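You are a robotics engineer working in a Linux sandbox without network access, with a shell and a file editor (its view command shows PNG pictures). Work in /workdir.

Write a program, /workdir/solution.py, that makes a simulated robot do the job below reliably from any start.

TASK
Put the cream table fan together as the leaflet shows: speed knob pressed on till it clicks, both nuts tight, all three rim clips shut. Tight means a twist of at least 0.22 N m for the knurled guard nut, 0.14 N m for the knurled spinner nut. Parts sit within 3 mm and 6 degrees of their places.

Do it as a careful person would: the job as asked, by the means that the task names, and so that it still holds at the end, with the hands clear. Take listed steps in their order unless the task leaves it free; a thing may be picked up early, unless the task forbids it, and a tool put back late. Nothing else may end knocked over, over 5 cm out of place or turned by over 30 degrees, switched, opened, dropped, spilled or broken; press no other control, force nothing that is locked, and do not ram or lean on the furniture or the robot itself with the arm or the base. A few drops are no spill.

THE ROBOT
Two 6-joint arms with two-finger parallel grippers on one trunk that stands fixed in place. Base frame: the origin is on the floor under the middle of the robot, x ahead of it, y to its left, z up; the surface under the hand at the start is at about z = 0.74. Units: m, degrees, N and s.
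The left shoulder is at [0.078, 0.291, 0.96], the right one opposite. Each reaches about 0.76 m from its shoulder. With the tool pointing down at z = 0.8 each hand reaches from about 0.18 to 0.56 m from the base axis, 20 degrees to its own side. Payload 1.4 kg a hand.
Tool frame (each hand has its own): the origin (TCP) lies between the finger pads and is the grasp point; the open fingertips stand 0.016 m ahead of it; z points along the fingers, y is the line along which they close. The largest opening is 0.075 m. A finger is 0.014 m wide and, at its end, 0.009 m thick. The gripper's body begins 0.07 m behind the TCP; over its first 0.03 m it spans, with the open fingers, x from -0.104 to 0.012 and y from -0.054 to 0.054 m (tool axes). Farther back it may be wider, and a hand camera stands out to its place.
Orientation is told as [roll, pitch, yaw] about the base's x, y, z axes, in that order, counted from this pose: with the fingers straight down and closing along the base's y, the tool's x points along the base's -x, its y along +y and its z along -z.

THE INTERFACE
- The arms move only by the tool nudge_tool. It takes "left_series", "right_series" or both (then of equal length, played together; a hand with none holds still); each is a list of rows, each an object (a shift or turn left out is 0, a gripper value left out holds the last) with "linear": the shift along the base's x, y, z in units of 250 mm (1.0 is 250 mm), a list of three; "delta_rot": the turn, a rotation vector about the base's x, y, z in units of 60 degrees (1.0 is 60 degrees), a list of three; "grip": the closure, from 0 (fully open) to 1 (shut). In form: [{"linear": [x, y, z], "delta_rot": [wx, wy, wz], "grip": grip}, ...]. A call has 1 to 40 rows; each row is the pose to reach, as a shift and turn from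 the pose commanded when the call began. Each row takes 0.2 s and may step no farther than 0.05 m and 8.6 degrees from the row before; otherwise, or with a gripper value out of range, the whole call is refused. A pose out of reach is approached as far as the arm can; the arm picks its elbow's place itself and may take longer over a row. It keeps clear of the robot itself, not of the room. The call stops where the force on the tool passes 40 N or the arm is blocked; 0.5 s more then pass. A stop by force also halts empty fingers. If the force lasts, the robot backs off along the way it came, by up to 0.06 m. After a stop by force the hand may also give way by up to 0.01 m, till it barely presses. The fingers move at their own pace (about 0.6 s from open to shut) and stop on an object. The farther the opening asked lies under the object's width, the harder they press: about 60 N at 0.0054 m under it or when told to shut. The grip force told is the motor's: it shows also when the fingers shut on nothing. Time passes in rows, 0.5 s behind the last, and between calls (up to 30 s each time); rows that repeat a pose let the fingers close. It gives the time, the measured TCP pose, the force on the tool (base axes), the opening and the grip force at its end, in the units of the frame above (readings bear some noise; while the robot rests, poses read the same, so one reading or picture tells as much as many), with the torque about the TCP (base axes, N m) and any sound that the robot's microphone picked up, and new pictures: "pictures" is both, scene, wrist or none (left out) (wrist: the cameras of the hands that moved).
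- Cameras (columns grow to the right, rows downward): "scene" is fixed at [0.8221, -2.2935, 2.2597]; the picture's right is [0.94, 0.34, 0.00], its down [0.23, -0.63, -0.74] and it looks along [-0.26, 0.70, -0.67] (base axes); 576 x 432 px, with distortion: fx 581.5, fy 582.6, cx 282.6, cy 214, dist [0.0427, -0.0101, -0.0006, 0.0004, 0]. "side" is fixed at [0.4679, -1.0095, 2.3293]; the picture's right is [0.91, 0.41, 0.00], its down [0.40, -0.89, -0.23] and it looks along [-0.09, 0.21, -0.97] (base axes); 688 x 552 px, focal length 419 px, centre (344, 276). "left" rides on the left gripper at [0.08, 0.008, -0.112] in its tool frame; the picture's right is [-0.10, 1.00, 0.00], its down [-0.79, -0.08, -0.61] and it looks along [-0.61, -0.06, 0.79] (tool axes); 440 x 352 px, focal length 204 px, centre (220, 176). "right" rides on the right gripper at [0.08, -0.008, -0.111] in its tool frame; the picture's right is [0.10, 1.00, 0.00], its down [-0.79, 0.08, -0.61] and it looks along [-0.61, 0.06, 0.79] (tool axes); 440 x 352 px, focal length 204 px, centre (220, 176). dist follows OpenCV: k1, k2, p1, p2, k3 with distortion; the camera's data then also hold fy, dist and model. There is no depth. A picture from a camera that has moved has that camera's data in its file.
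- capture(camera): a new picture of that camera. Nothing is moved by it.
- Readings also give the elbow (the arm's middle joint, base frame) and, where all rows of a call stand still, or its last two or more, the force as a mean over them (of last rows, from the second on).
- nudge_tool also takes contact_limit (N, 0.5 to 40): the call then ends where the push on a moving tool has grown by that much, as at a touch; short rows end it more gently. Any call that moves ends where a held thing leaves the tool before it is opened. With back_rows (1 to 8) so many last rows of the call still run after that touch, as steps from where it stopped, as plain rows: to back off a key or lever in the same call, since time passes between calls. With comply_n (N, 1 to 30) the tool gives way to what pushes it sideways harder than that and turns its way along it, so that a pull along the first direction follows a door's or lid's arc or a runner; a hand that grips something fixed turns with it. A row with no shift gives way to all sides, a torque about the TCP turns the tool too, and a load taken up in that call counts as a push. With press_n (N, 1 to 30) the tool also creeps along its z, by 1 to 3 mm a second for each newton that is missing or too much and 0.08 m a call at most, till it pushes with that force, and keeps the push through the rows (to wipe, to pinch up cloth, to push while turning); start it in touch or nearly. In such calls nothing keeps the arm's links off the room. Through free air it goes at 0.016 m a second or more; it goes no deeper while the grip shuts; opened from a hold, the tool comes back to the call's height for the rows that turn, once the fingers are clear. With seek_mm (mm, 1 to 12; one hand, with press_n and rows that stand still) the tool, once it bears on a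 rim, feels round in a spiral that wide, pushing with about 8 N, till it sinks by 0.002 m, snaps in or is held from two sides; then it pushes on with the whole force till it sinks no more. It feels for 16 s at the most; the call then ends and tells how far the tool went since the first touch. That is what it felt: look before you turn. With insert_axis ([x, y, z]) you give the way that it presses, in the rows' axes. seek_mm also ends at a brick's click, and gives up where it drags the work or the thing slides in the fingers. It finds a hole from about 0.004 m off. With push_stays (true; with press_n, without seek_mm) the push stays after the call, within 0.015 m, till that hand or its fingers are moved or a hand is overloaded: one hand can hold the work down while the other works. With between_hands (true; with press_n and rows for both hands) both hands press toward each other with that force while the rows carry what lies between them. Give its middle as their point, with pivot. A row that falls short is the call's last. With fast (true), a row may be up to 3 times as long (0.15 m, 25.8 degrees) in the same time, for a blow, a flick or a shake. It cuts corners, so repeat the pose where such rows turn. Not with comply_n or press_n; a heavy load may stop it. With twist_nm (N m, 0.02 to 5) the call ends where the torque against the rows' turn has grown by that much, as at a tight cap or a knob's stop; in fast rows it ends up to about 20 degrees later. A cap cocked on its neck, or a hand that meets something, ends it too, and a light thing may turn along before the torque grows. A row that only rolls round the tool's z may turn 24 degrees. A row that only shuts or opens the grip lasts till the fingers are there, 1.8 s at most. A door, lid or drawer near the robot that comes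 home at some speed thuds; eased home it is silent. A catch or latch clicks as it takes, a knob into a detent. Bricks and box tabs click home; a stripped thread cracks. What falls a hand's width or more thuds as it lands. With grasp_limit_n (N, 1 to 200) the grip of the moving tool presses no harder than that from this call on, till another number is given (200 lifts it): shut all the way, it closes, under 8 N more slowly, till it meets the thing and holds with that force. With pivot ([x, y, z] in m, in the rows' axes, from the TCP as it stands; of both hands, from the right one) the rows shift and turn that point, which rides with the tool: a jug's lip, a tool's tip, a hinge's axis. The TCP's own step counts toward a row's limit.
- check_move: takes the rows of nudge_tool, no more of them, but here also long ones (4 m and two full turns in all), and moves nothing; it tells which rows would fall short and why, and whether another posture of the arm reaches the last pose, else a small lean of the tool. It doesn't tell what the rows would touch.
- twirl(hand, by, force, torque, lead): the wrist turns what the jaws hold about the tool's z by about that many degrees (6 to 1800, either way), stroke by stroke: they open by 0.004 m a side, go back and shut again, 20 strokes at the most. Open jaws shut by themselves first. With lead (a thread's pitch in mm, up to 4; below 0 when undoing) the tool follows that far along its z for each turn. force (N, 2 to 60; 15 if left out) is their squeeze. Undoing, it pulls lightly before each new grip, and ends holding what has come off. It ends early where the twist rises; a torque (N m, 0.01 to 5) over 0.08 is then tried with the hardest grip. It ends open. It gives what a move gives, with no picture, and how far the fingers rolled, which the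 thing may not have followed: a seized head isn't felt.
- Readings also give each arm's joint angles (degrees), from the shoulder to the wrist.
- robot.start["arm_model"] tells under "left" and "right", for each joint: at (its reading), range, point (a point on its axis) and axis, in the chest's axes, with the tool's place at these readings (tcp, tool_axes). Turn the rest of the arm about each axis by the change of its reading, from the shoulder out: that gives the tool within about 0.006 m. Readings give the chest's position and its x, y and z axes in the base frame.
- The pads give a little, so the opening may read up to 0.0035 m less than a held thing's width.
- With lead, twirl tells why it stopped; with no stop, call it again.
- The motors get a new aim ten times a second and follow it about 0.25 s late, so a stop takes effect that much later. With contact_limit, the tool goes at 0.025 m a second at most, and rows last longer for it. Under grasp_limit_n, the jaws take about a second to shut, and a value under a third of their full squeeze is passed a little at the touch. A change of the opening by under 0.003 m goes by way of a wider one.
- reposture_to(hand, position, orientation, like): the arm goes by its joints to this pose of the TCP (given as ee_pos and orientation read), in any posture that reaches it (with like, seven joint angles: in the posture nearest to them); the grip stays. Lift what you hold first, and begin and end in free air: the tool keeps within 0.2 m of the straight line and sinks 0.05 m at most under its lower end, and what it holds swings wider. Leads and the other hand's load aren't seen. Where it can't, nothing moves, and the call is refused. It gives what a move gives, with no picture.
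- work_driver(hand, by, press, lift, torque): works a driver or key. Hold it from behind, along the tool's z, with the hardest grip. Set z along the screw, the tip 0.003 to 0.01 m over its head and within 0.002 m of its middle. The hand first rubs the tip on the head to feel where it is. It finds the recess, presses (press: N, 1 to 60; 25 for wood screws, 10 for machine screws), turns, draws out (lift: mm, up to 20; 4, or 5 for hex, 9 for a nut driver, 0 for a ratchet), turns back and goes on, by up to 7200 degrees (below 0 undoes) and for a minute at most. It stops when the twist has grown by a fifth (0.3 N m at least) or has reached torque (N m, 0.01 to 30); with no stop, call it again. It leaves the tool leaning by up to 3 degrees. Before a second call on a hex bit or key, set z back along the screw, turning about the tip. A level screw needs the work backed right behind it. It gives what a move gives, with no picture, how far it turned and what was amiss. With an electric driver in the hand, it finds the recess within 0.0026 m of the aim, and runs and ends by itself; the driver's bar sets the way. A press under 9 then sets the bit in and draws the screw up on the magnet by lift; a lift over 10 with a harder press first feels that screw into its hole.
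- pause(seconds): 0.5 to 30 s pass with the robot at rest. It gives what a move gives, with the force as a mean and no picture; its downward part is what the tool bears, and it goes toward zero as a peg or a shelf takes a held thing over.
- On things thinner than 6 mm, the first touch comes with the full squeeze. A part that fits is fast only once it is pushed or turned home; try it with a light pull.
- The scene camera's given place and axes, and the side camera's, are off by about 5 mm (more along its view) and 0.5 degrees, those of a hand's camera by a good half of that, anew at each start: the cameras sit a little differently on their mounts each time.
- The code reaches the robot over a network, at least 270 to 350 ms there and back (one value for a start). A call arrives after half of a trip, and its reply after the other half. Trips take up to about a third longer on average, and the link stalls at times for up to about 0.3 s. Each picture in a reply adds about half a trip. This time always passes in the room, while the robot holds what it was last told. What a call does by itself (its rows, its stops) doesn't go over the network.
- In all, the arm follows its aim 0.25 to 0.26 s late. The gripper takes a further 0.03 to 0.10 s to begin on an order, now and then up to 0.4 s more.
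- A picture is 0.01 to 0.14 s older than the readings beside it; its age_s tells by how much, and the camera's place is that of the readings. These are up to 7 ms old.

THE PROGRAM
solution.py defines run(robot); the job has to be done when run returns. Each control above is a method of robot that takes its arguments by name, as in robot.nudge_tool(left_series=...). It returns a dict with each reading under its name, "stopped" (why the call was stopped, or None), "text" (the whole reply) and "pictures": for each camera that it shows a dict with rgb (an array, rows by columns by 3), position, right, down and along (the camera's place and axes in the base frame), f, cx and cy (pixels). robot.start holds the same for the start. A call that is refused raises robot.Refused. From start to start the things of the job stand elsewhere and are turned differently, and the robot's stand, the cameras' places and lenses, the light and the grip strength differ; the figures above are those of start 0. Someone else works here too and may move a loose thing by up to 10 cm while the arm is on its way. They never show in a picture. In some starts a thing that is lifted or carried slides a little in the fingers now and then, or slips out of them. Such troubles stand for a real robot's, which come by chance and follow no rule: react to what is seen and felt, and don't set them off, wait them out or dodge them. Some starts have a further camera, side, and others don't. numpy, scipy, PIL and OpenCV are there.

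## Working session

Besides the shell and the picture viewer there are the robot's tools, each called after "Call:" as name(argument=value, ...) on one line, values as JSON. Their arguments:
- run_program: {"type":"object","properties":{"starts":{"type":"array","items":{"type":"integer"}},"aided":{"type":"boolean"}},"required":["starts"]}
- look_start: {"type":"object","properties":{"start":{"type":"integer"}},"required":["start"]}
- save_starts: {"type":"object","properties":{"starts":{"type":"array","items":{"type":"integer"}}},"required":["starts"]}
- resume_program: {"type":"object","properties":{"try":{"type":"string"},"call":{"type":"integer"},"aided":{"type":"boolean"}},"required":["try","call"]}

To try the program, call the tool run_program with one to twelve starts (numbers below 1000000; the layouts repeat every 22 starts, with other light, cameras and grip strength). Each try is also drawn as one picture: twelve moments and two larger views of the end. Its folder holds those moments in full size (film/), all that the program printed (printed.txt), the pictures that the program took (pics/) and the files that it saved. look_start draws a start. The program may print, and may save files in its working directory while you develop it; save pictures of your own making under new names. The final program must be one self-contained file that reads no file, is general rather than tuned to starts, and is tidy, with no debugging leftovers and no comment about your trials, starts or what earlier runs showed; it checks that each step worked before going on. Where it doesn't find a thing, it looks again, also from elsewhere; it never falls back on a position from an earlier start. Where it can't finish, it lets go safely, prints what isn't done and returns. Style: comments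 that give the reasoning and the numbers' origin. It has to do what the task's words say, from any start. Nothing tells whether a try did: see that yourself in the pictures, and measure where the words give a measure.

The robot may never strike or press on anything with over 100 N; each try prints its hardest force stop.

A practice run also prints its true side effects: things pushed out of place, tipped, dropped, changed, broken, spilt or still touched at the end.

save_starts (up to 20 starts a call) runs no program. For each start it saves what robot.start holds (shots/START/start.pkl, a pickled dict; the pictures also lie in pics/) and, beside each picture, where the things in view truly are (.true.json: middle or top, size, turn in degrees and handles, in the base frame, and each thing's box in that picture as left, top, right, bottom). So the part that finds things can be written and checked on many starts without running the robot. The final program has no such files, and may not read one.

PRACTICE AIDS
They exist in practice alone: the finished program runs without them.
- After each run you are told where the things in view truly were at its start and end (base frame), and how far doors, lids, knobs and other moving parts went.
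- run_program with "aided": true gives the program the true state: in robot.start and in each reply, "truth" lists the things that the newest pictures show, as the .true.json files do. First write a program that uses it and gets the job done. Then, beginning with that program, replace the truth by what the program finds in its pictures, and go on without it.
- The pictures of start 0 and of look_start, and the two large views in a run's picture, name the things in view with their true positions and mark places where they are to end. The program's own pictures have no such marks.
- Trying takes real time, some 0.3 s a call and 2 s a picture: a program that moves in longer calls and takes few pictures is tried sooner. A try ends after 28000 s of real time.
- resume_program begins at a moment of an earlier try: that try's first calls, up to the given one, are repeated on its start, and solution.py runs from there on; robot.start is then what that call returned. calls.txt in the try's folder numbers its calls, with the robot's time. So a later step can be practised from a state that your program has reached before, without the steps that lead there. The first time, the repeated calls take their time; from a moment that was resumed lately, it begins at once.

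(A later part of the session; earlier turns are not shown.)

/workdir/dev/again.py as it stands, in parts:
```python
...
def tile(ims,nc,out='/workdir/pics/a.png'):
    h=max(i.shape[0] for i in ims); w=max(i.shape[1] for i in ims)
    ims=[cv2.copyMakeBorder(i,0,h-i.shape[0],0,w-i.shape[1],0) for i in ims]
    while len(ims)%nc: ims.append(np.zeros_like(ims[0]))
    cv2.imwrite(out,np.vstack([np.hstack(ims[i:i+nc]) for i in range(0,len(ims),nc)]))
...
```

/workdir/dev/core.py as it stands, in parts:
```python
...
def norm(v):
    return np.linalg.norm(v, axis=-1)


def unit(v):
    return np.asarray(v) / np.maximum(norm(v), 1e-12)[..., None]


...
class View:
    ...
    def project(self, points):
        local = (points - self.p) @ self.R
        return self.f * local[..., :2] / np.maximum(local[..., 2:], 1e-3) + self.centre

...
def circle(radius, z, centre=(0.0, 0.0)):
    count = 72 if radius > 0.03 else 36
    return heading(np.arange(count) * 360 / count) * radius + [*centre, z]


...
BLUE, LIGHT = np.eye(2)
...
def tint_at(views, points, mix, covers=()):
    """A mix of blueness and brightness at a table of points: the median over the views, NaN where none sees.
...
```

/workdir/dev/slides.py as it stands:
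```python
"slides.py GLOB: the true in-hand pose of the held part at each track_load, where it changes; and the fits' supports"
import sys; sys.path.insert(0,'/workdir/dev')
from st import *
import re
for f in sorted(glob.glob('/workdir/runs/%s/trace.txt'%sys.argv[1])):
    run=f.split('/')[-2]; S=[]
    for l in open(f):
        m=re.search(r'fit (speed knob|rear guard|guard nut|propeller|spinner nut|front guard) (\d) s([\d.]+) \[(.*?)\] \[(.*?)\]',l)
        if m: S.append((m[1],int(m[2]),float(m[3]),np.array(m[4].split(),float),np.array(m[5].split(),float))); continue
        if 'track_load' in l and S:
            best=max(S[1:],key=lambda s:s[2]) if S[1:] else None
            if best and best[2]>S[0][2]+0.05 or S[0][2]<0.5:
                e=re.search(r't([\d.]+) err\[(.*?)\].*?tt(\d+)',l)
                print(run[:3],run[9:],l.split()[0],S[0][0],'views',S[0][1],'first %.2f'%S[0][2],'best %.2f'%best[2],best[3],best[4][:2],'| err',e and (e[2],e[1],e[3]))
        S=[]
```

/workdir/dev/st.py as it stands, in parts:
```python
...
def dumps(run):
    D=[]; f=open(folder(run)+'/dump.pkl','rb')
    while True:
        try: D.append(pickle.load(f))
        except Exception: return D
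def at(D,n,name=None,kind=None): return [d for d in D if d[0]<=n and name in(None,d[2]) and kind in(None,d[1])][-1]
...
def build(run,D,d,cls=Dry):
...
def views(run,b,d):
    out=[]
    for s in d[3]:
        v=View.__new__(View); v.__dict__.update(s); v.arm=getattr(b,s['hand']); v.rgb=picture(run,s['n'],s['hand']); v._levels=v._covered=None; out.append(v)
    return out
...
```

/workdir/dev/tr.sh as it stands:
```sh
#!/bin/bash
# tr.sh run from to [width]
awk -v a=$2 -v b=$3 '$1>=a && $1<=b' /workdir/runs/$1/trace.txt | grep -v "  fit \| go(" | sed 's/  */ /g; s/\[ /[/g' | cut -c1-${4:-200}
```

```bash
cd /workdir; for d in runs/040_*; do echo "== $d"; grep "XX\|TRUTH\|leant\|feel_in\|turn_front\|find_again\|lift_off" $d/trace.txt | cut -c1-170; grep "!!" $d/trace.txt | grep -v "torque\|snap" | cut -c1-200 | head -5; done; python3 dev/slides.py '040*'
```

```text
== runs/040_start176
 184   399     lift_off(left,[0.    0.    0.151],0.0638)
 395   987     lift_off(left,[0.    0.    0.195],0.02)
 590  1546   turn_front(4.412)
== runs/040_start177
 208   462     lift_off(right,[0.    0.    0.151],0.0638)
 442  1092     lift_off(right,[0.    0.    0.195],0.02)
== runs/040_start178
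 104   226       feel_in(left,([ 0.379 -0.13   0.785],.),([-0.     0.001 -0.003],.))
 105   231     lift_off(left,[ 0.    -0.098  0.024],0.013)
 116   258       feel_in(left,([ 0.379 -0.13   0.785],.),([ 0.001 -0.002  0.001],.))
 186   426     lift_off(left,[0.    0.    0.151],0.0638)
 413  1067     lift_off(left,[0.    0.    0.195],0.02)
== runs/040_start179
 237   510     lift_off(right,[0.    0.    0.151],0.0638)
 534  1305     lift_off(right,[0.    0.    0.195],0.02)
== runs/040_start181
 169   372       feel_in(left,([ 0.355 -0.109  0.787],.),([ 0.    -0.    -0.003],.))
 240   534     lift_off(left,[0.    0.    0.151],0.0638)
 435  1077     lift_off(right,[0.    0.    0.195],0.02)
 609  1567   turn_front(-2.528)
== runs/040_start182
 176   370     lift_off(left,[0.    0.    0.151],0.0638)
 383   945     lift_off(left,[0.    0.    0.195],0.02)
 573  1486   turn_front(-3.325)
== runs/040_start183
  98   222       feel_in(right,([ 0.41  -0.147  0.785],.),([-0.001 -0.    -0.002],.))
 123   277         XX confirm the rear guard is not where it was
 123   277       XX pick the rear guard is not where it was
 123   277     XX fetch the rear guard is not where it was
 123   277   XX put_on the rear guard is not where it was
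 123   277 XX fit_rear_guard the rear guard is not where it was
 124   277 TRUTH rear guard fresh [0.604, -0.175, 0.757] z [0.74, 0.774] yaw -46.0 tilt 0 from fan [174.2 -20.2  17. ]
 126   284 find_again(rear guard)
 205   463     lift_off(right,[0.    0.    0.151],0.0638)
 454  1149     lift_off(right,[0.    0.    0.195],0.02)
== runs/040_start184
 216   476     lift_off(right,[0.    0.    0.151],0.0638)
 444  1090     lift_off(right,[0.    0.    0.195],0.02)
== runs/040_start185
 165   375       feel_in(right,([ 0.414 -0.123  0.932],.),([0.005 0.002 0.004],.))
 204   471     lift_off(right,[0.    0.    0.151],0.0638)
 435  1104     lift_off(right,[0.    0.    0.195],0.02)
 696  1838   turn_front(-2.848)
== runs/040_start186
 153   337     lift_off(right,[0.    0.    0.149],0.0175)
 163   362       feel_in(right,([ 0.4   -0.129  0.935],.),([0.005 0.001 0.005],.))
 206   464     lift_off(left,[0.    0.    0.151],0.0638)
 449  1143     lift_off(right,[0.    0.    0.195],0.02)
 644  1700   turn_front(-3.76)
== runs/040_start188
 103   228       feel_in(left,([ 0.423 -0.104  0.787],.),([ 0.001  0.002 -0.004],.))
 149   338       feel_in(right,([ 0.428 -0.084  0.932],.),([0.004 0.002 0.005],.))
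 217   490     lift_off(right,[0.    0.    0.151],0.0638)
 389   987     lift_off(right,[0.    0.    0.169],0.0375)
 399  1010     lift_off(right,[0.    0.    0.169],0.0375)
 476  1178     lift_off(right,[0.    0.    0.195],0.02)
== runs/040_start189
  77   170           XX confirm the speed knob is not where it was
  77   170         XX pick the speed knob is not where it was
  77   170       XX relay the speed knob is not where it was
  77   170     XX fetch the speed knob is not where it was
  77   170   XX put_on the speed knob is not where it was
  77   170 XX fit_knob the speed knob is not where it was
  78   170 TRUTH speed knob fresh [0.496, 0.239, 0.749] z [0.74, 0.758] yaw -139.0 tilt 0 from fan [-232.7  284.6    9. ]
  80   177 find_again(speed knob)
 136   308       feel_in(right,([ 0.464 -0.215  0.786],.),([-0.001 -0.    -0.003],.))
 245   553     lift_off(right,[0.    0.    0.151],0.0638)
 475  1157     lift_off(right,[0.    0.    0.195],0.02)
040 176 128 rear guard views 1 first 0.22 best 0.82 [-0.7 -2.3 -5.2] [0.3 3.1] | err ('-3.3  1.1 26.1', '12.1', '12')
040 176 133 rear guard views 2 first 0.27 best 0.80 [-0.3 -0.5 -0.4] [-0.4  0.2] | err (' 0.3 -2.8  3.5', '1.6', '2')
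040 176 137 rear guard views 2 first 0.26 best 0.84 [-0.1 -0.4 -0.5] [-0.4  0.2] | err (' 0.2 -1.   0.6', '0.5', '1')
040 176 171 guard nut views 2 first 0.64 best 0.72 [-0.   0.3 -5.1] [ 0.8 -4.9] | err ('-0.5 -1.5  1.4', '5.3', '1')
040 176 181 guard nut views 2 first 0.66 best 0.72 [ 0.4  0.2 -5.1] [-0.1 -5.7] | err ('-0.5 -1.3 -0.5', '0.5', '1')
040 177 126 rear guard views 1 first 0.46 best 0.92 [ 2.5  0.6 -1.7] [-2.7  1. ] | err ('-1.8 -2.  12.6', '4.9', '5')
040 177 133 rear guard views 2 first 0.48 best 0.87 [ 0.8  0.6 -0.9] [-0.6  0.2] | err (' 0.5 -0.9  5.4', '2.1', '2')
040 177 138 rear guard views 2 first 0.43 best 0.89 [ 0.8  0.6 -1.2] [-0.7  0.3] | err (' 0.9 -0.4  1.9', '0.1', '0')
040 177 388 propeller views 1 first 0.50 best 0.62 [ 1.4 -2.  -0.9] [-0.2 -1.5] | err ('-4.4  1.7  1.9', '0.8', '1')
040 177 395 propeller views 2 first 0.57 best 0.78 [0.1 0.2 0.3] [0. 0.] | err ('-1.4  3.7  2.5', '1.2', '1')
040 177 400 propeller views 2 first 0.56 best 0.73 [-0.4  0.4  0.3] [-0.1  0.1] | err ('-0.3  2.6  0.9', '0.1', '0')
040 179 165 rear guard views 2 first 0.54 best 0.77 [ 3.5 -0.7 -2.4] [-1.7 -0. ] | err ('-1.7 -1.1  5.3', '2.3', '2')
040 179 171 rear guard views 2 first 0.49 best 0.80 [-0.3  0.4  0.2] [0.  0.2] | err ('-1.1 -0.4  2.2', '0.1', '0')
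040 179 453 propeller views 1 first 0.48 best 0.60 [ 0.4 -1.9 -0.5] [-3.   2.3] | err ('0.3 4.2 3.6', '1.6', '2')
040 179 686 front guard views 1 first 0.63 best 0.80 [ 0.2  0.6 -0.2] [-1.   0.6] | err ('-0.7  0.4  2.9', '2.0', '2')
040 182 132 rear guard views 2 first 0.64 best 0.87 [ 0.9  0.6 -0.3] [-0.9  0.6] | err ('-0.4 -1.2  6.3', '3.0', '3')
040 182 136 rear guard views 2 first 0.70 best 0.89 [ 0.2 -0.  -0.8] [-0.1  0.1] | err (' 0.9 -0.9  0.4', '0.3', '0')
040 182 341 propeller views 2 first 0.60 best 0.67 [-0.   0.1 -0.7] [-0.9  1. ] | err ('-0.7  3.9  2.2', '1.2', '1')
040 183 154 rear guard views 1 first 0.38 best 0.95 [-1.2  1.8 -2.6] [0.6 4. ] | err ('-2.   2.4 17.4', '7.1', '7')
040 183 159 rear guard views 2 first 0.34 best 0.91 [ 0.3  0.3 -0.8] [0.2 0.5] | err ('-0.4  0.5  5.4', '2.0', '2')
040 183 163 rear guard views 2 first 0.36 best 0.93 [ 0.4  0.6 -1.2] [0.2 0.4] | err ('-0.1  0.5  0.5', '0.2', '0')
040 183 410 propeller views 2 first 0.65 best 0.74 [ 0.2  0.  -0.3] [-0.4  0.3] | err ('-3.8 -2.7  0.9', '0.6', '1')
040 185 359 propeller views 1 first 0.56 best 0.63 [4.2 2.9 3.9] [-1.8  0.1] | err ('-2.6  3.4  2.2', '3.1', '2')
040 185 366 propeller views 2 first 0.46 best 0.63 [-1.2  1.9  0.3] [ 2.1 -0.2] | err ('-1.9  3.8  4.6', '2.8', '3')
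040 185 372 propeller views 2 first 0.51 best 0.63 [ 1.  -0.6 -0.4] [-0.1 -0.4] | err ('-0.3  3.  -0.7', '0.7', '0')
040 185 377 propeller views 2 first 0.53 best 0.65 [ 1.2 -0.8 -0. ] [-0.  -0.3] | err ('-0.7  3.1  0.7', '0.2', '1')
040 186 144 rear guard views 2 first 0.33 best 0.89 [ 5.2  3.1 -5.4] [0.5 1.9] | err ('-2.9 -1.7 14. ', '6.7', '7')
040 186 148 rear guard views 2 first 0.30 best 0.78 [-0.2 -0.6 -0.1] [-0.1  0. ] | err ('-1.7 -1.6  1.4', '0.3', '0')
040 186 159 rear guard views 2 first 0.30 best 0.80 [-0.3  0.  -0.1] [-0.6 -0.1] | err ('-1.8 -2.3  4.9', '1.9', '2')
040 188 373 propeller views 1 first 0.57 best 0.63 [-5.3 -2.5 -4.4] [-0.6 -0.1] | err ('-3.6  3.6  1.8', '1.7', '1')
040 188 381 propeller views 2 first 0.49 best 0.63 [ 0.5  2.6 -0.6] [0.9 0.4] | err ('-2.5  5.   5.2', '3.0', '3')
040 188 387 propeller views 2 first 0.44 best 0.65 [ 0.5  0.  -0.1] [-0.  0.] | err ('-2.2  4.7  0.2', '0.2', '1')
040 188 397 propeller views 2 first 0.45 best 0.67 [ 0.1 -0.1 -0. ] [0. 0.] | err ('-2.3  4.9  0.6', '0.2', '1')
040 188 408 propeller views 2 first 0.49 best 0.67 [ 0.1  0.9 -0. ] [ 2.2 -0.1] | err ('-2.   4.5  0.3', '0.2', '1')
```

```bash
cd /workdir; dev/tr.sh 040_start188 362 416 200
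```

```text
 363 931 refit(propeller,(v),(0.004,0.004,0.001,0,0,3),(8,6,4,3,2,1.5)) -> True [685.4 -148.4 738. ] y14.1 t0.0 err[-3.9 3.4 -2. ] y0.4 tt0 
 363 931 confirm(propeller,(v)) -> None [685.4 -148.4 738. ] y14.1 t0.0 err[-3.9 3.4 -2. ] y0.4 tt0 
 366 935 refit(propeller,(v),(0.002,0.002,0.001,0,0,3),(8,6,4,3,2,1.5)) -> True [685.7 -149. 737.9] y13.9 t0.0 err[-3.5 2.8 -2.1] y0.1 tt0 
 366 935 confirm(propeller,(v),0.002) -> None [685.7 -149. 737.9] y13.9 t0.0 err[-3.5 2.8 -2.1] y0.1 tt0 
 369 946 settle(right,[0.679 -0.152 0.769],.) -> 0.002478 
 370 947 grip(right,0) -> {} w38.7 F52.6 
 373 950 track_load(right,(v)) -> None [680.6 -149.1 766.8] y11.8 t1.7 err[-3.6 3.6 1.8] y6.1 tt1 
 373 950 = -> Plan(1.81 right row8 way1 turn30) 
 373 950 bring(right,([0. 0. 0.169],.),0.0495,0.0375)
 377 964 watch(left,[0.508 -0.043 0.947],f) -> True 
 381 966 track_fan((v,v)) -> None [507.8 -42.7 741.4] y-53.0 t0.0 err[0.6 -0.4 1.4] y0.2 tt0 
 381 966 track_load(right,(v,v)) -> None [505.9 -44.8 951.2] y-29.1 t3.0 err[-2.5 5. 5.2] y0.1 tt3 | on fan [0.5 -2.8 209.8] true [6.7 -3.5 206. ] y24 
 383 976 settle(right,[0.502 -0.043 0.992],.) -> 0.001035 
 384 977 align(right,([0. 0. 0.169],.),0.0375,True)
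 387 979 track_fan((v,v)) -> None [508.1 -43. 741.2] y-53.0 t0.0 err[0.8 -0.7 1.2] y0.2 tt0 
 387 979 track_load(right,(v,v)) -> None [508.3 -43.2 946.2] y-23.0 t0.2 err[-2.2 4.7 0.2] y0.2 tt1 | on fan [0.3 0.1 205. ] true [6.4 -0.7 206. ] y30 
 387 979 = -> True cpu3
 387 979 lower(right,([0. 0. 0.169],.),0.0335)
 389 987 = -> 0.004426 
 389 987 lift_off(right,[0. 0. 0.169],0.0375)
 391 991 = -> True 
 394 1001 settle(right,[0.502 -0.044 0.98 ],.) -> 0.001178 
 394 1001 align(right,([0. 0. 0.169],.),0.0375,True)
 397 1003 track_fan((v,v)) -> None [507.9 -42.8 741.3] y-52.7 t0.0 err[0.7 -0.4 1.3] y0.5 tt0 
 397 1003 track_load(right,(v,v)) -> None [508.1 -43. 946.6] y-22.9 t0.2 err[-2.3 4.9 0.6] y0.3 tt1 | on fan [0.4 0. 205.3] true [6.4 -0.7 206. ] y30 
 397 1003 lower(right,([0. 0. 0.169],.),0.0335)
 399 1010 = -> 0.003086 
 399 1010 lift_off(right,[0. 0. 0.169],0.0375)
 402 1017 = -> True 
 405 1027 settle(right,[0.502 -0.043 0.98 ],.) -> 0.001281 
 405 1027 align(right,([0. 0. 0.169],.),0.0375,True)
 408 1028 track_fan((v,v)) -> None [508.3 -43.1 741.1] y-52.9 t0.0 err[1.1 -0.8 1.1] y0.3 tt0 
 408 1028 track_load(right,(v,v)) -> None [507.5 -42.4 946.3] y-22.5 t0.2 err[-2. 4.5 0.3] y-0.3 tt1 | on fan [-1.1 -0.2 205.3] true [5. -0.9 206. ] y31 
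 411 1040 settle(right,[0.502 -0.043 0.98 ],.) -> 0.0007034 
 411 1040 lower(right,([0. 0. 0.169],.),0.0335)
 413 1046 = -> -0.002001 
 414 1047 lean_on(right) -> {} p[501.7 -43.8 940.5] F[0.2, 1.1, 0.4] 
 415 1049 grip(right,0.0636) -> {} w63.6 F0.1 
```

```bash
cd /workdir; grep -l "slipped\|left the tool" runs/*/trace.txt runs/*/printed.txt 2>/dev/null; for f in $(grep -l "slipped\|left the tool" runs/*/trace.txt); do echo "== $f"; grep -B7 -A3 -m1 "slipped\|left the tool" $f | cut -c1-250; done; ls runs | wc -l
```

```text
runs/027_start1/trace.txt
runs/028_start31/trace.txt
runs/032_start130/trace.txt
runs/034_start137/trace.txt
runs/019_start1/printed.txt
runs/027_start1/printed.txt
runs/028_start31/printed.txt
runs/032_start130/printed.txt
runs/034_start137/printed.txt
== runs/027_start1/trace.txt
 374   896       settle(left,[0.444 0.126 0.762],.) -> 0.0006634  
 375   898       grip(left,0,40) -> {} w43.7 F34.1 
 377   900         fit guard nut 1 s0.91 [0.5 0.4 0.8] [0.1 0.2 0. ]
 377   900       track_load(left,(v)) -> None [441.4 120.6 782.4] y-9.6 t0.7 err[-1.1 -2.8  1.4] tt1 
 377   900   = -> Plan(1.62 left row7 way26 turn140)  cpu14
 377   900   start_nut(left,([0.    0.    0.151],.),0.163,100,0.0638)
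 377   900     bring(left,([0.    0.    0.151],.),0.0638,0.0163)
 379   906       !! left stopped in row 13 (left hand): the held thing left the tool; the commanded pose is now the measured one | heard: thud | stopped in row 13 (left hand): the held thing left the tool; the commanded pose is now the measured one F
 379   906       XX go the guard nut has slipped out of the fingers
 379   906     XX bring the guard nut has slipped out of the fingers
 379   906   XX start_nut the guard nut has slipped out of the fingers
== runs/028_start31/trace.txt
 636  1518         settle(right,[ 0.494 -0.092  1.037],.) -> 0.001951  
 638  1518           fit head 2 s0.56 [-0.2 -0.   1.6] [ 0. -0. -0.]
 638  1518           fit head 2 s0.56 [-0.1  0.5  1.9] [ 0.  -0.   0.4]
 638  1518         track_fan((v,v)) -> None [498.3 -91.5 741.6] y-50.5 t0.0 err[ 0.1 -0.8  1.6] y-1.3 tt0 
 638  1518           fit front guard 2 s0.74 [-0.1 -0.1 -0.3] [-0.1  0.1 -0.1]
 638  1518         track_load(right,(v,v)) -> None [499.1 -91.  965.4] y69.4 t0.6 err[ 0.5 -2.5  1.4] y-40.4 tt1 | on fan [  0.    1.  223.7] true [ -1.5   1.8 224. ] y39 
 639  1520         settle(right,[ 0.494 -0.092  1.037],.) -> 0.0005505  
 640  1522       !! right stopped in row 6 (right hand): the held thing left the tool; the commanded pose is now the measured one | stopped in row 6 (right hand): the held thing left the tool; the commanded pose is now the measured one F [-0.7, -0.8,
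 640  1522     XX bring the front guard has slipped out of the fingers
 640  1522   XX put_on the front guard has slipped out of the fingers
 640  1522 XX fit_front_guard the front guard has slipped out of the fingers
== runs/032_start130/trace.txt
 373   968   refit(guard nut,(v),(0.0005,0.0005,0.002,1,1,0)) -> True [ 499.8 -125.3  891.7] y-0.0 t0.2 err[ 1.3 -1.1 -0.3] tt0 | on fan [  0.1   0.1 150.9] true [ -0.2  -0.2 152. ] y-104 
 373   968   measure_nut(right,guard nut,[0.    0.    0.151]) -> 0.0002367  
 373   968 fit_propeller()
 373   968   plan_drag(f) -> Drag(2.08 right b240 [ -33.6 -125.6    0. ])  
 373   968   drag(Drag(2.08 right b240 [ -33.6 -125.6    0. ]))
 373   968     touch(right,.,propeller,[-0.028 -0.048  0.011],0.007,f)
 374   974       grip(right,0,30) -> {} w6.5 F41.9 
 375   976       !! right stopped in row 4 (right hand): the held thing left the tool; the commanded pose is now the measured one | stopped in row 4 (right hand): the held thing left the tool; the commanded pose is now the measured one F [1.6, 0.7, 1
 375   976       XX go the right hand was stopped in row 4 (right hand): the held thing left the tool; the commanded pose is now the measured one
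 375   976     XX touch the right hand was stopped in row 4 (right hand): the held thing left the tool; the commanded pose is now the measured one
 375   976   XX drag the right hand was stopped in row 4 (right hand): the held thing left the tool; the commanded pose is now the measured one
== runs/034_start137/trace.txt
  79   170         confirm(speed knob,(v),0.002) -> None [504.9  58.3 740. ] y0.0 t0.0 err[ 2.  -2.1 -0. ] tt0 
  80   174         settle(left,[0.506 0.065 0.76 ],.) -> 0.001213  
  81   175         grip(left,0) -> {} w25.5 F58.0 
  83   177           fit speed knob 1 s0.96 [0.3 0.3 0.3] [-0.1 -0.1  0. ]
  83   177         track_load(left,(v)) -> None [503.1  58.7 776.8] y-0.1 t0.5 err[ 2.2 -1.7  0.8] tt1 
  83   177     = -> Plan(1.79 left row8 way26 turn160)  
  83   177     bring(left,([ 0.    -0.098  0.024],.),0.03,0.013)
  85   184       !! left stopped in row 12 (left hand): the held thing left the tool; the commanded pose is now the measured one | heard: thud | stopped in row 12 (left hand): the held thing left the tool; the commanded pose is now the measured one F
  85   184       XX go the speed knob has slipped out of the fingers
  85   184     XX bring the speed knob has slipped out of the fingers
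  85   184   XX put_on the speed knob has slipped out of the fingers
122
```

```bash
cd /workdir; dev/tr.sh 034_start137 85 125 170 | head -50; cat dev/ov.py; cat dev/again.py | head -60
```

```text
 85 184 !! left stopped in row 12 (left hand): the held thing left the tool; the commanded pose is now the measured one | heard: thud | stopped in row 12 (left hand): the
 85 184 XX go the speed knob has slipped out of the fingers
 85 184 XX bring the speed knob has slipped out of the fingers
 85 184 XX put_on the speed knob has slipped out of the fingers
 85 184 XX fit_knob the speed knob has slipped out of the fingers
 86 184 TRUTH speed knob fresh [0.449, 0.066, 0.749] z [0.74, 0.758] yaw -34.0 tilt 180 from fan [-30.7 87.1 9. ]
 86 184 clear_hands()
 87 188 find_again(speed knob)
 89 195 watch(left,[0.45 -0.036 0.74 ],f,(0.25,0.31),(speed knob)) -> True 
 93 205 watch(left,[0.45 -0.036 0.74 ],f,(0.25,0.31),(speed knob)) -> True 
 98 219 watch(right,[0.45 -0.036 0.74 ],f,(0.25,0.31),(speed knob)) -> True 
 102 228 watch(right,[0.45 -0.036 0.74 ],f,(0.25,0.31),(speed knob)) -> True 
 105 234 locate(speed knob,(v,v,v,v)) -> True [450.2 56. 740.8] y0.0 t0.0 
 105 234 fit_knob()
 105 234 put_on(speed knob,[0. -0.098 0.024],None,0.03,0.009,0.003)
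 105 234 fetch(speed knob,{},None)
 105 234 pick(speed knob,Plan(1.62 left row8 way25 turn170))
 106 236 grip(left,0.0506,30) -> {} w50.5 F0.1 
 109 242 refit(speed knob,(v),(0.004,0.004,0.001,0,0,3),(8,6,4,3,2,1.5)) -> True [451.4 55.9 740.6] y0.0 t0.0 err[1.5 -2.6 0.6] tt180 
 109 242 confirm(speed knob,(v)) -> None [451.4 55.9 740.6] y0.0 t0.0 err[1.5 -2.6 0.6] tt180 
 111 245 refit(speed knob,(v),(0.002,0.002,0.001,0,0,3),(8,6,4,3,2,1.5)) -> True [451.4 55.8 740.5] y0.0 t0.0 err[1.5 -2.7 0.5] tt180 
 111 245 confirm(speed knob,(v),0.002) -> None [451.4 55.8 740.5] y0.0 t0.0 err[1.5 -2.7 0.5] tt180 
 112 249 settle(left,[0.454 0.063 0.76 ],.) -> 0.0008675 
 113 251 grip(left,0) -> {} w25.2 F58.2 
 115 252 track_load(left,(v)) -> None [448.4 53.8 777.5] y0.0 t1.4 err[1.4 -4.7 0.5] tt180 | on fan [-29.6 82.8 37.5] true [-33.1 85.3 37. ] y4 
 115 252 = -> Plan(1.62 left row8 way25 turn170) 
 115 252 bring(left,([0. -0.098 0.024],.),0.03,0.013)
 117 266 watch(right,[0.36 -0.106 0.777],f) -> True 
 119 266 track_fan((v,v)) -> None [420.9 -31.2 741. ] y-38.1 t0.0 err[0.8 -2.2 1. ] y0.1 tt0 
 119 266 track_load(left,(v,v)) -> None [360.3 -105.8 797.4] y132.2 t0.8 err[1. -2.2 0.4] tt178 | on fan [-1.6 -96.1 56.4] true [-1.4 -96.2 57. ] y136 
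 120 271 settle(left,[0.355 -0.111 0.813],.) -> 0.001829 
 121 273 align(left,([0. -0.098 0.024],.),0.013,True)
 123 273 track_fan((v,v)) -> None [420.7 -31.7 741.2] y-38.2 t0.0 err[0.6 -2.8 1.2] y0.1 tt0 
 123 273 track_load(left,(v,v)) -> None [360. -108.5 778.5] y132.0 t0.1 err[1.7 -1.9 0.5] tt179 | on fan [-0.2 -97.8 37.3] true [-0.4 -99.2 38. ] y136 
 123 273 = -> True cpu4
 123 273 lower(left,([0. -0.098 0.024],.),0.009)
 124 276 feel_in(left,([0.354 -0.111 0.786],.),([0.001 0. -0.004],.))
 125 282 = -> 0.00906 
 125 282 lift_off(left,[0. -0.098 0.024],0.013)
"ov.py ncol scale radius run:call:name ...: the pictures of a fit with the guess (red) and the result (green)"
import sys; sys.path.insert(0,'/workdir/dev')
from st import *
ims=[]; sc=float(sys.argv[2]); r=int(sys.argv[3])
for a in sys.argv[4:]:
    run,n,name=a.split(':'); D=dumps(run); d=at(D,int(n),name,'fit'); b=build(run,D,d,Fitter); V=views(run,b,d)
    guess,doubt,reaches,covers,axes=d[4]; shape=next((t.shape for t in b.things if t.name==name),b.head); print(a,d[0],'support %.2f'%d[5][1])
    for v in V:
        c=v.project(guess[0]).round().astype(int); x0,y0=c-r
        im=cv2.warpAffine(np.ascontiguousarray(v.rgb[...,::-1]),np.array([[sc,0,-x0*sc],[0,sc,-y0*sc]],float),(int(2*r*sc),int(2*r*sc)),flags=cv2.INTER_CUBIC)
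        for pose,col in ((guess,(0,0,255)),(d[5][0],(0,255,0))):
            loc,nn,k=shape.contour(v,pose,list(covers)+v.others)
            for u in v.project(pose[0]+loc@pose[1].T)[::2]: cv2.circle(im,tuple(((u-[x0,y0])*sc).round().astype(int)),1,col,-1)
        ims.append(im)
tile(ims,int(sys.argv[1]))
"offline replay of a traced run: M,b,L=again(run,upto) stops when call upto+1 is asked for; M is the module"
import sys,pickle,types,glob,io,os,numpy as np,cv2
sys.path.insert(0,'/workdir/dev')
def folder(run): return sorted(glob.glob(f'/workdir/runs/{run}*'),key=len)[0]
def log(run):
    L=[]; f=open(folder(run)+'/log.pkl','rb')
    while True:
        try: L.append(pickle.load(f))
        except Exception: return L
class Stop(BaseException): pass
import functools
@functools.lru_cache(None)
def numbers(run): return sorted({os.path.basename(f).split('_')[0] for f in glob.glob(folder(run)+'/pics/*.png')},key=int)
def reply(run,L,k):
    r=dict(L[k][2]); n=r['pictures'] and numbers(run)[sum(bool(x[2]['pictures']) for x in L[:k])]
    r['pictures']={c:dict(p,rgb=cv2.imread(folder(run)+f'/pics/{n}_{c}.png')[...,::-1].copy()) for c,p in r['pictures'].items() if c in('left','right')}
    return r
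class Replay:
    class Refused(Exception): pass
    def __init__(s,run,L,upto): s.run,s.L,s.upto,s.k=run,L,upto,0; s.start=reply(run,L,0)
    def __getattr__(s,name):
        def f(**kw):
            s.k+=1
            if s.k>s.upto or s.k>=len(s.L): raise Stop
            assert s.L[s.k][0]==name and set(s.L[s.k][1])==set(kw),(s.k,name,s.L[s.k][0])
            return reply(s.run,s.L,s.k)
        return f
def again(run,upto=10**6,new=False,out=None,patch=None):
    M=types.ModuleType('sol'); src=open(folder(run)+'/solution.py').read()
    if new: import mk; src=mk.source()+open('/workdir/dev/trace.py').read()
    exec(compile(src,'sol','exec'),M.__dict__); L=log(run); M.T.out=out or io.StringIO(); R=Replay(run,L,upto)
    look=M.Fitter.look; M.V={}
    def keep(s,arm): v=look(s,arm); M.V[R.k]=v; return v
    M.Fitter.look=keep
    if patch: patch(M)
    try: M._run(M.Rec(R,None))
    except Stop: pass
    M.T.out=sys.stdout
    return M,M.T.b,L
def show(M,v,items,r=40,sc=5,covers=(),centre=None,dots=True):
    c=v.project(items[0][1][0] if centre is None else centre).round().astype(int); x0,y0=c-r
    im=cv2.warpAffine(np.ascontiguousarray(v.rgb[...,::-1]),np.array([[sc,0,-x0*sc],[0,sc,-y0*sc]],float),(2*r*sc,2*r*sc),flags=cv2.INTER_CUBIC)
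    for (shape,pose),col in zip(items if dots else [],[(0,0,255),(0,255,0),(255,0,255),(0,255,255)]):
        loc,n,k=shape.contour(v,pose,list(covers)+v.others)
        for u in v.project(pose[0]+loc@pose[1].T): cv2.circle(im,tuple(((u-[x0,y0])*sc).round().astype(int)),1 if sc>3 else 0,col,-1)
    return np.ascontiguousarray(im[::-1,::-1])
def tile(ims,nc,out='/workdir/pics/a.png'):
    h=max(i.shape[0] for i in ims); w=max(i.shape[1] for i in ims)
    ims=[cv2.copyMakeBorder(i,0,h-i.shape[0],0,w-i.shape[1],0) for i in ims]
    while len(ims)%nc: ims.append(np.zeros_like(ims[0]))
    cv2.imwrite(out,np.vstack([np.hstack(ims[i:i+nc]) for i in range(0,len(ims),nc)]))
def snaps(run,upto,thing,**k):
    "replay, keeping for each refit of a thing the views, the guess and the result"
    S=[]
    def patch(M):
        f=M.fit
        def g(shape,views,guess,doubt,reaches,covers=(),axes=np.eye(3)):
            r=f(shape,views,guess,doubt,reaches,covers,axes)
            t=next((t for t in M.T.b.things if t.shape is shape),M.T.b.fan)
            S.append(dict(n=M.T.n,name=t.name,shape=shape,views=views,guess=guess,doubt=doubt,reaches=reaches,covers=covers,axes=axes,fit=r,true=M.true_of(t),held=t.holder,on_fan=t.on_fan,fan=M.T.b.fan.pose,truth=dict(M.T.truth)))
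```

```bash
cd /workdir; export OMP_NUM_THREADS=1 OPENBLAS_NUM_THREADS=1; cat > /tmp/t1.py <<'EOF'
import sys; sys.path.insert(0,'/workdir/dev')
from st import *
ims=[]
def crop(v,p,r=20,sc=6):
    c=v.project(p).round().astype(int); x0,y0=c-r
    return cv2.warpAffine(np.ascontiguousarray(v.rgb[...,::-1]),np.array([[sc,0,-x0*sc],[0,sc,-y0*sc]],float),(2*r*sc,2*r*sc),flags=cv2.INTER_CUBIC)
run='034_start137'; D=dumps(run); d=at(D,105,kind='locate'); b=build(run,D,d,Fitter); V=views(run,b,d)
for n in (109,111): V+=views(run,b,at(D,n,'speed knob','fit'))
p=np.array([0.4514,0.0558,0.758])
for v in V:
    ims.append(crop(v,p)); pts=p+np.r_[circle(0.0012,0)[::6],circle(0.008,0)[::6]]
    l=tint_at([v],pts[None],LIGHT)[0]; print(norm(v.p-p).round(3),unit(v.p-p)[2].round(2),(l[6:].mean()-l[:6].mean()).round(3))
V=[]
for n in (77,79): V+=views(run,b,at(D,n,'speed knob','fit'))
p=np.array([0.5049,0.0583,0.758])
for v in V:
    ims.append(crop(v,p)); pts=p+np.r_[circle(0.0012,0)[::6],circle(0.008,0)[::6]]
    l=tint_at([v],pts[None],LIGHT)[0]; print(norm(v.p-p).round(3),unit(v.p-p)[2].round(2),(l[6:].mean()-l[:6].mean()).round(3))
tile(ims,4)
EOF
python3 /tmp/t1.py
```

```text
0.334 0.57 0.339
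0.185 0.7 1.02
0.319 0.41 -0.044
0.327 0.6 0.806
0.162 0.51 1.012
0.148 0.34 0.765
0.162 0.51 0.024
0.147 0.33 0.047
```

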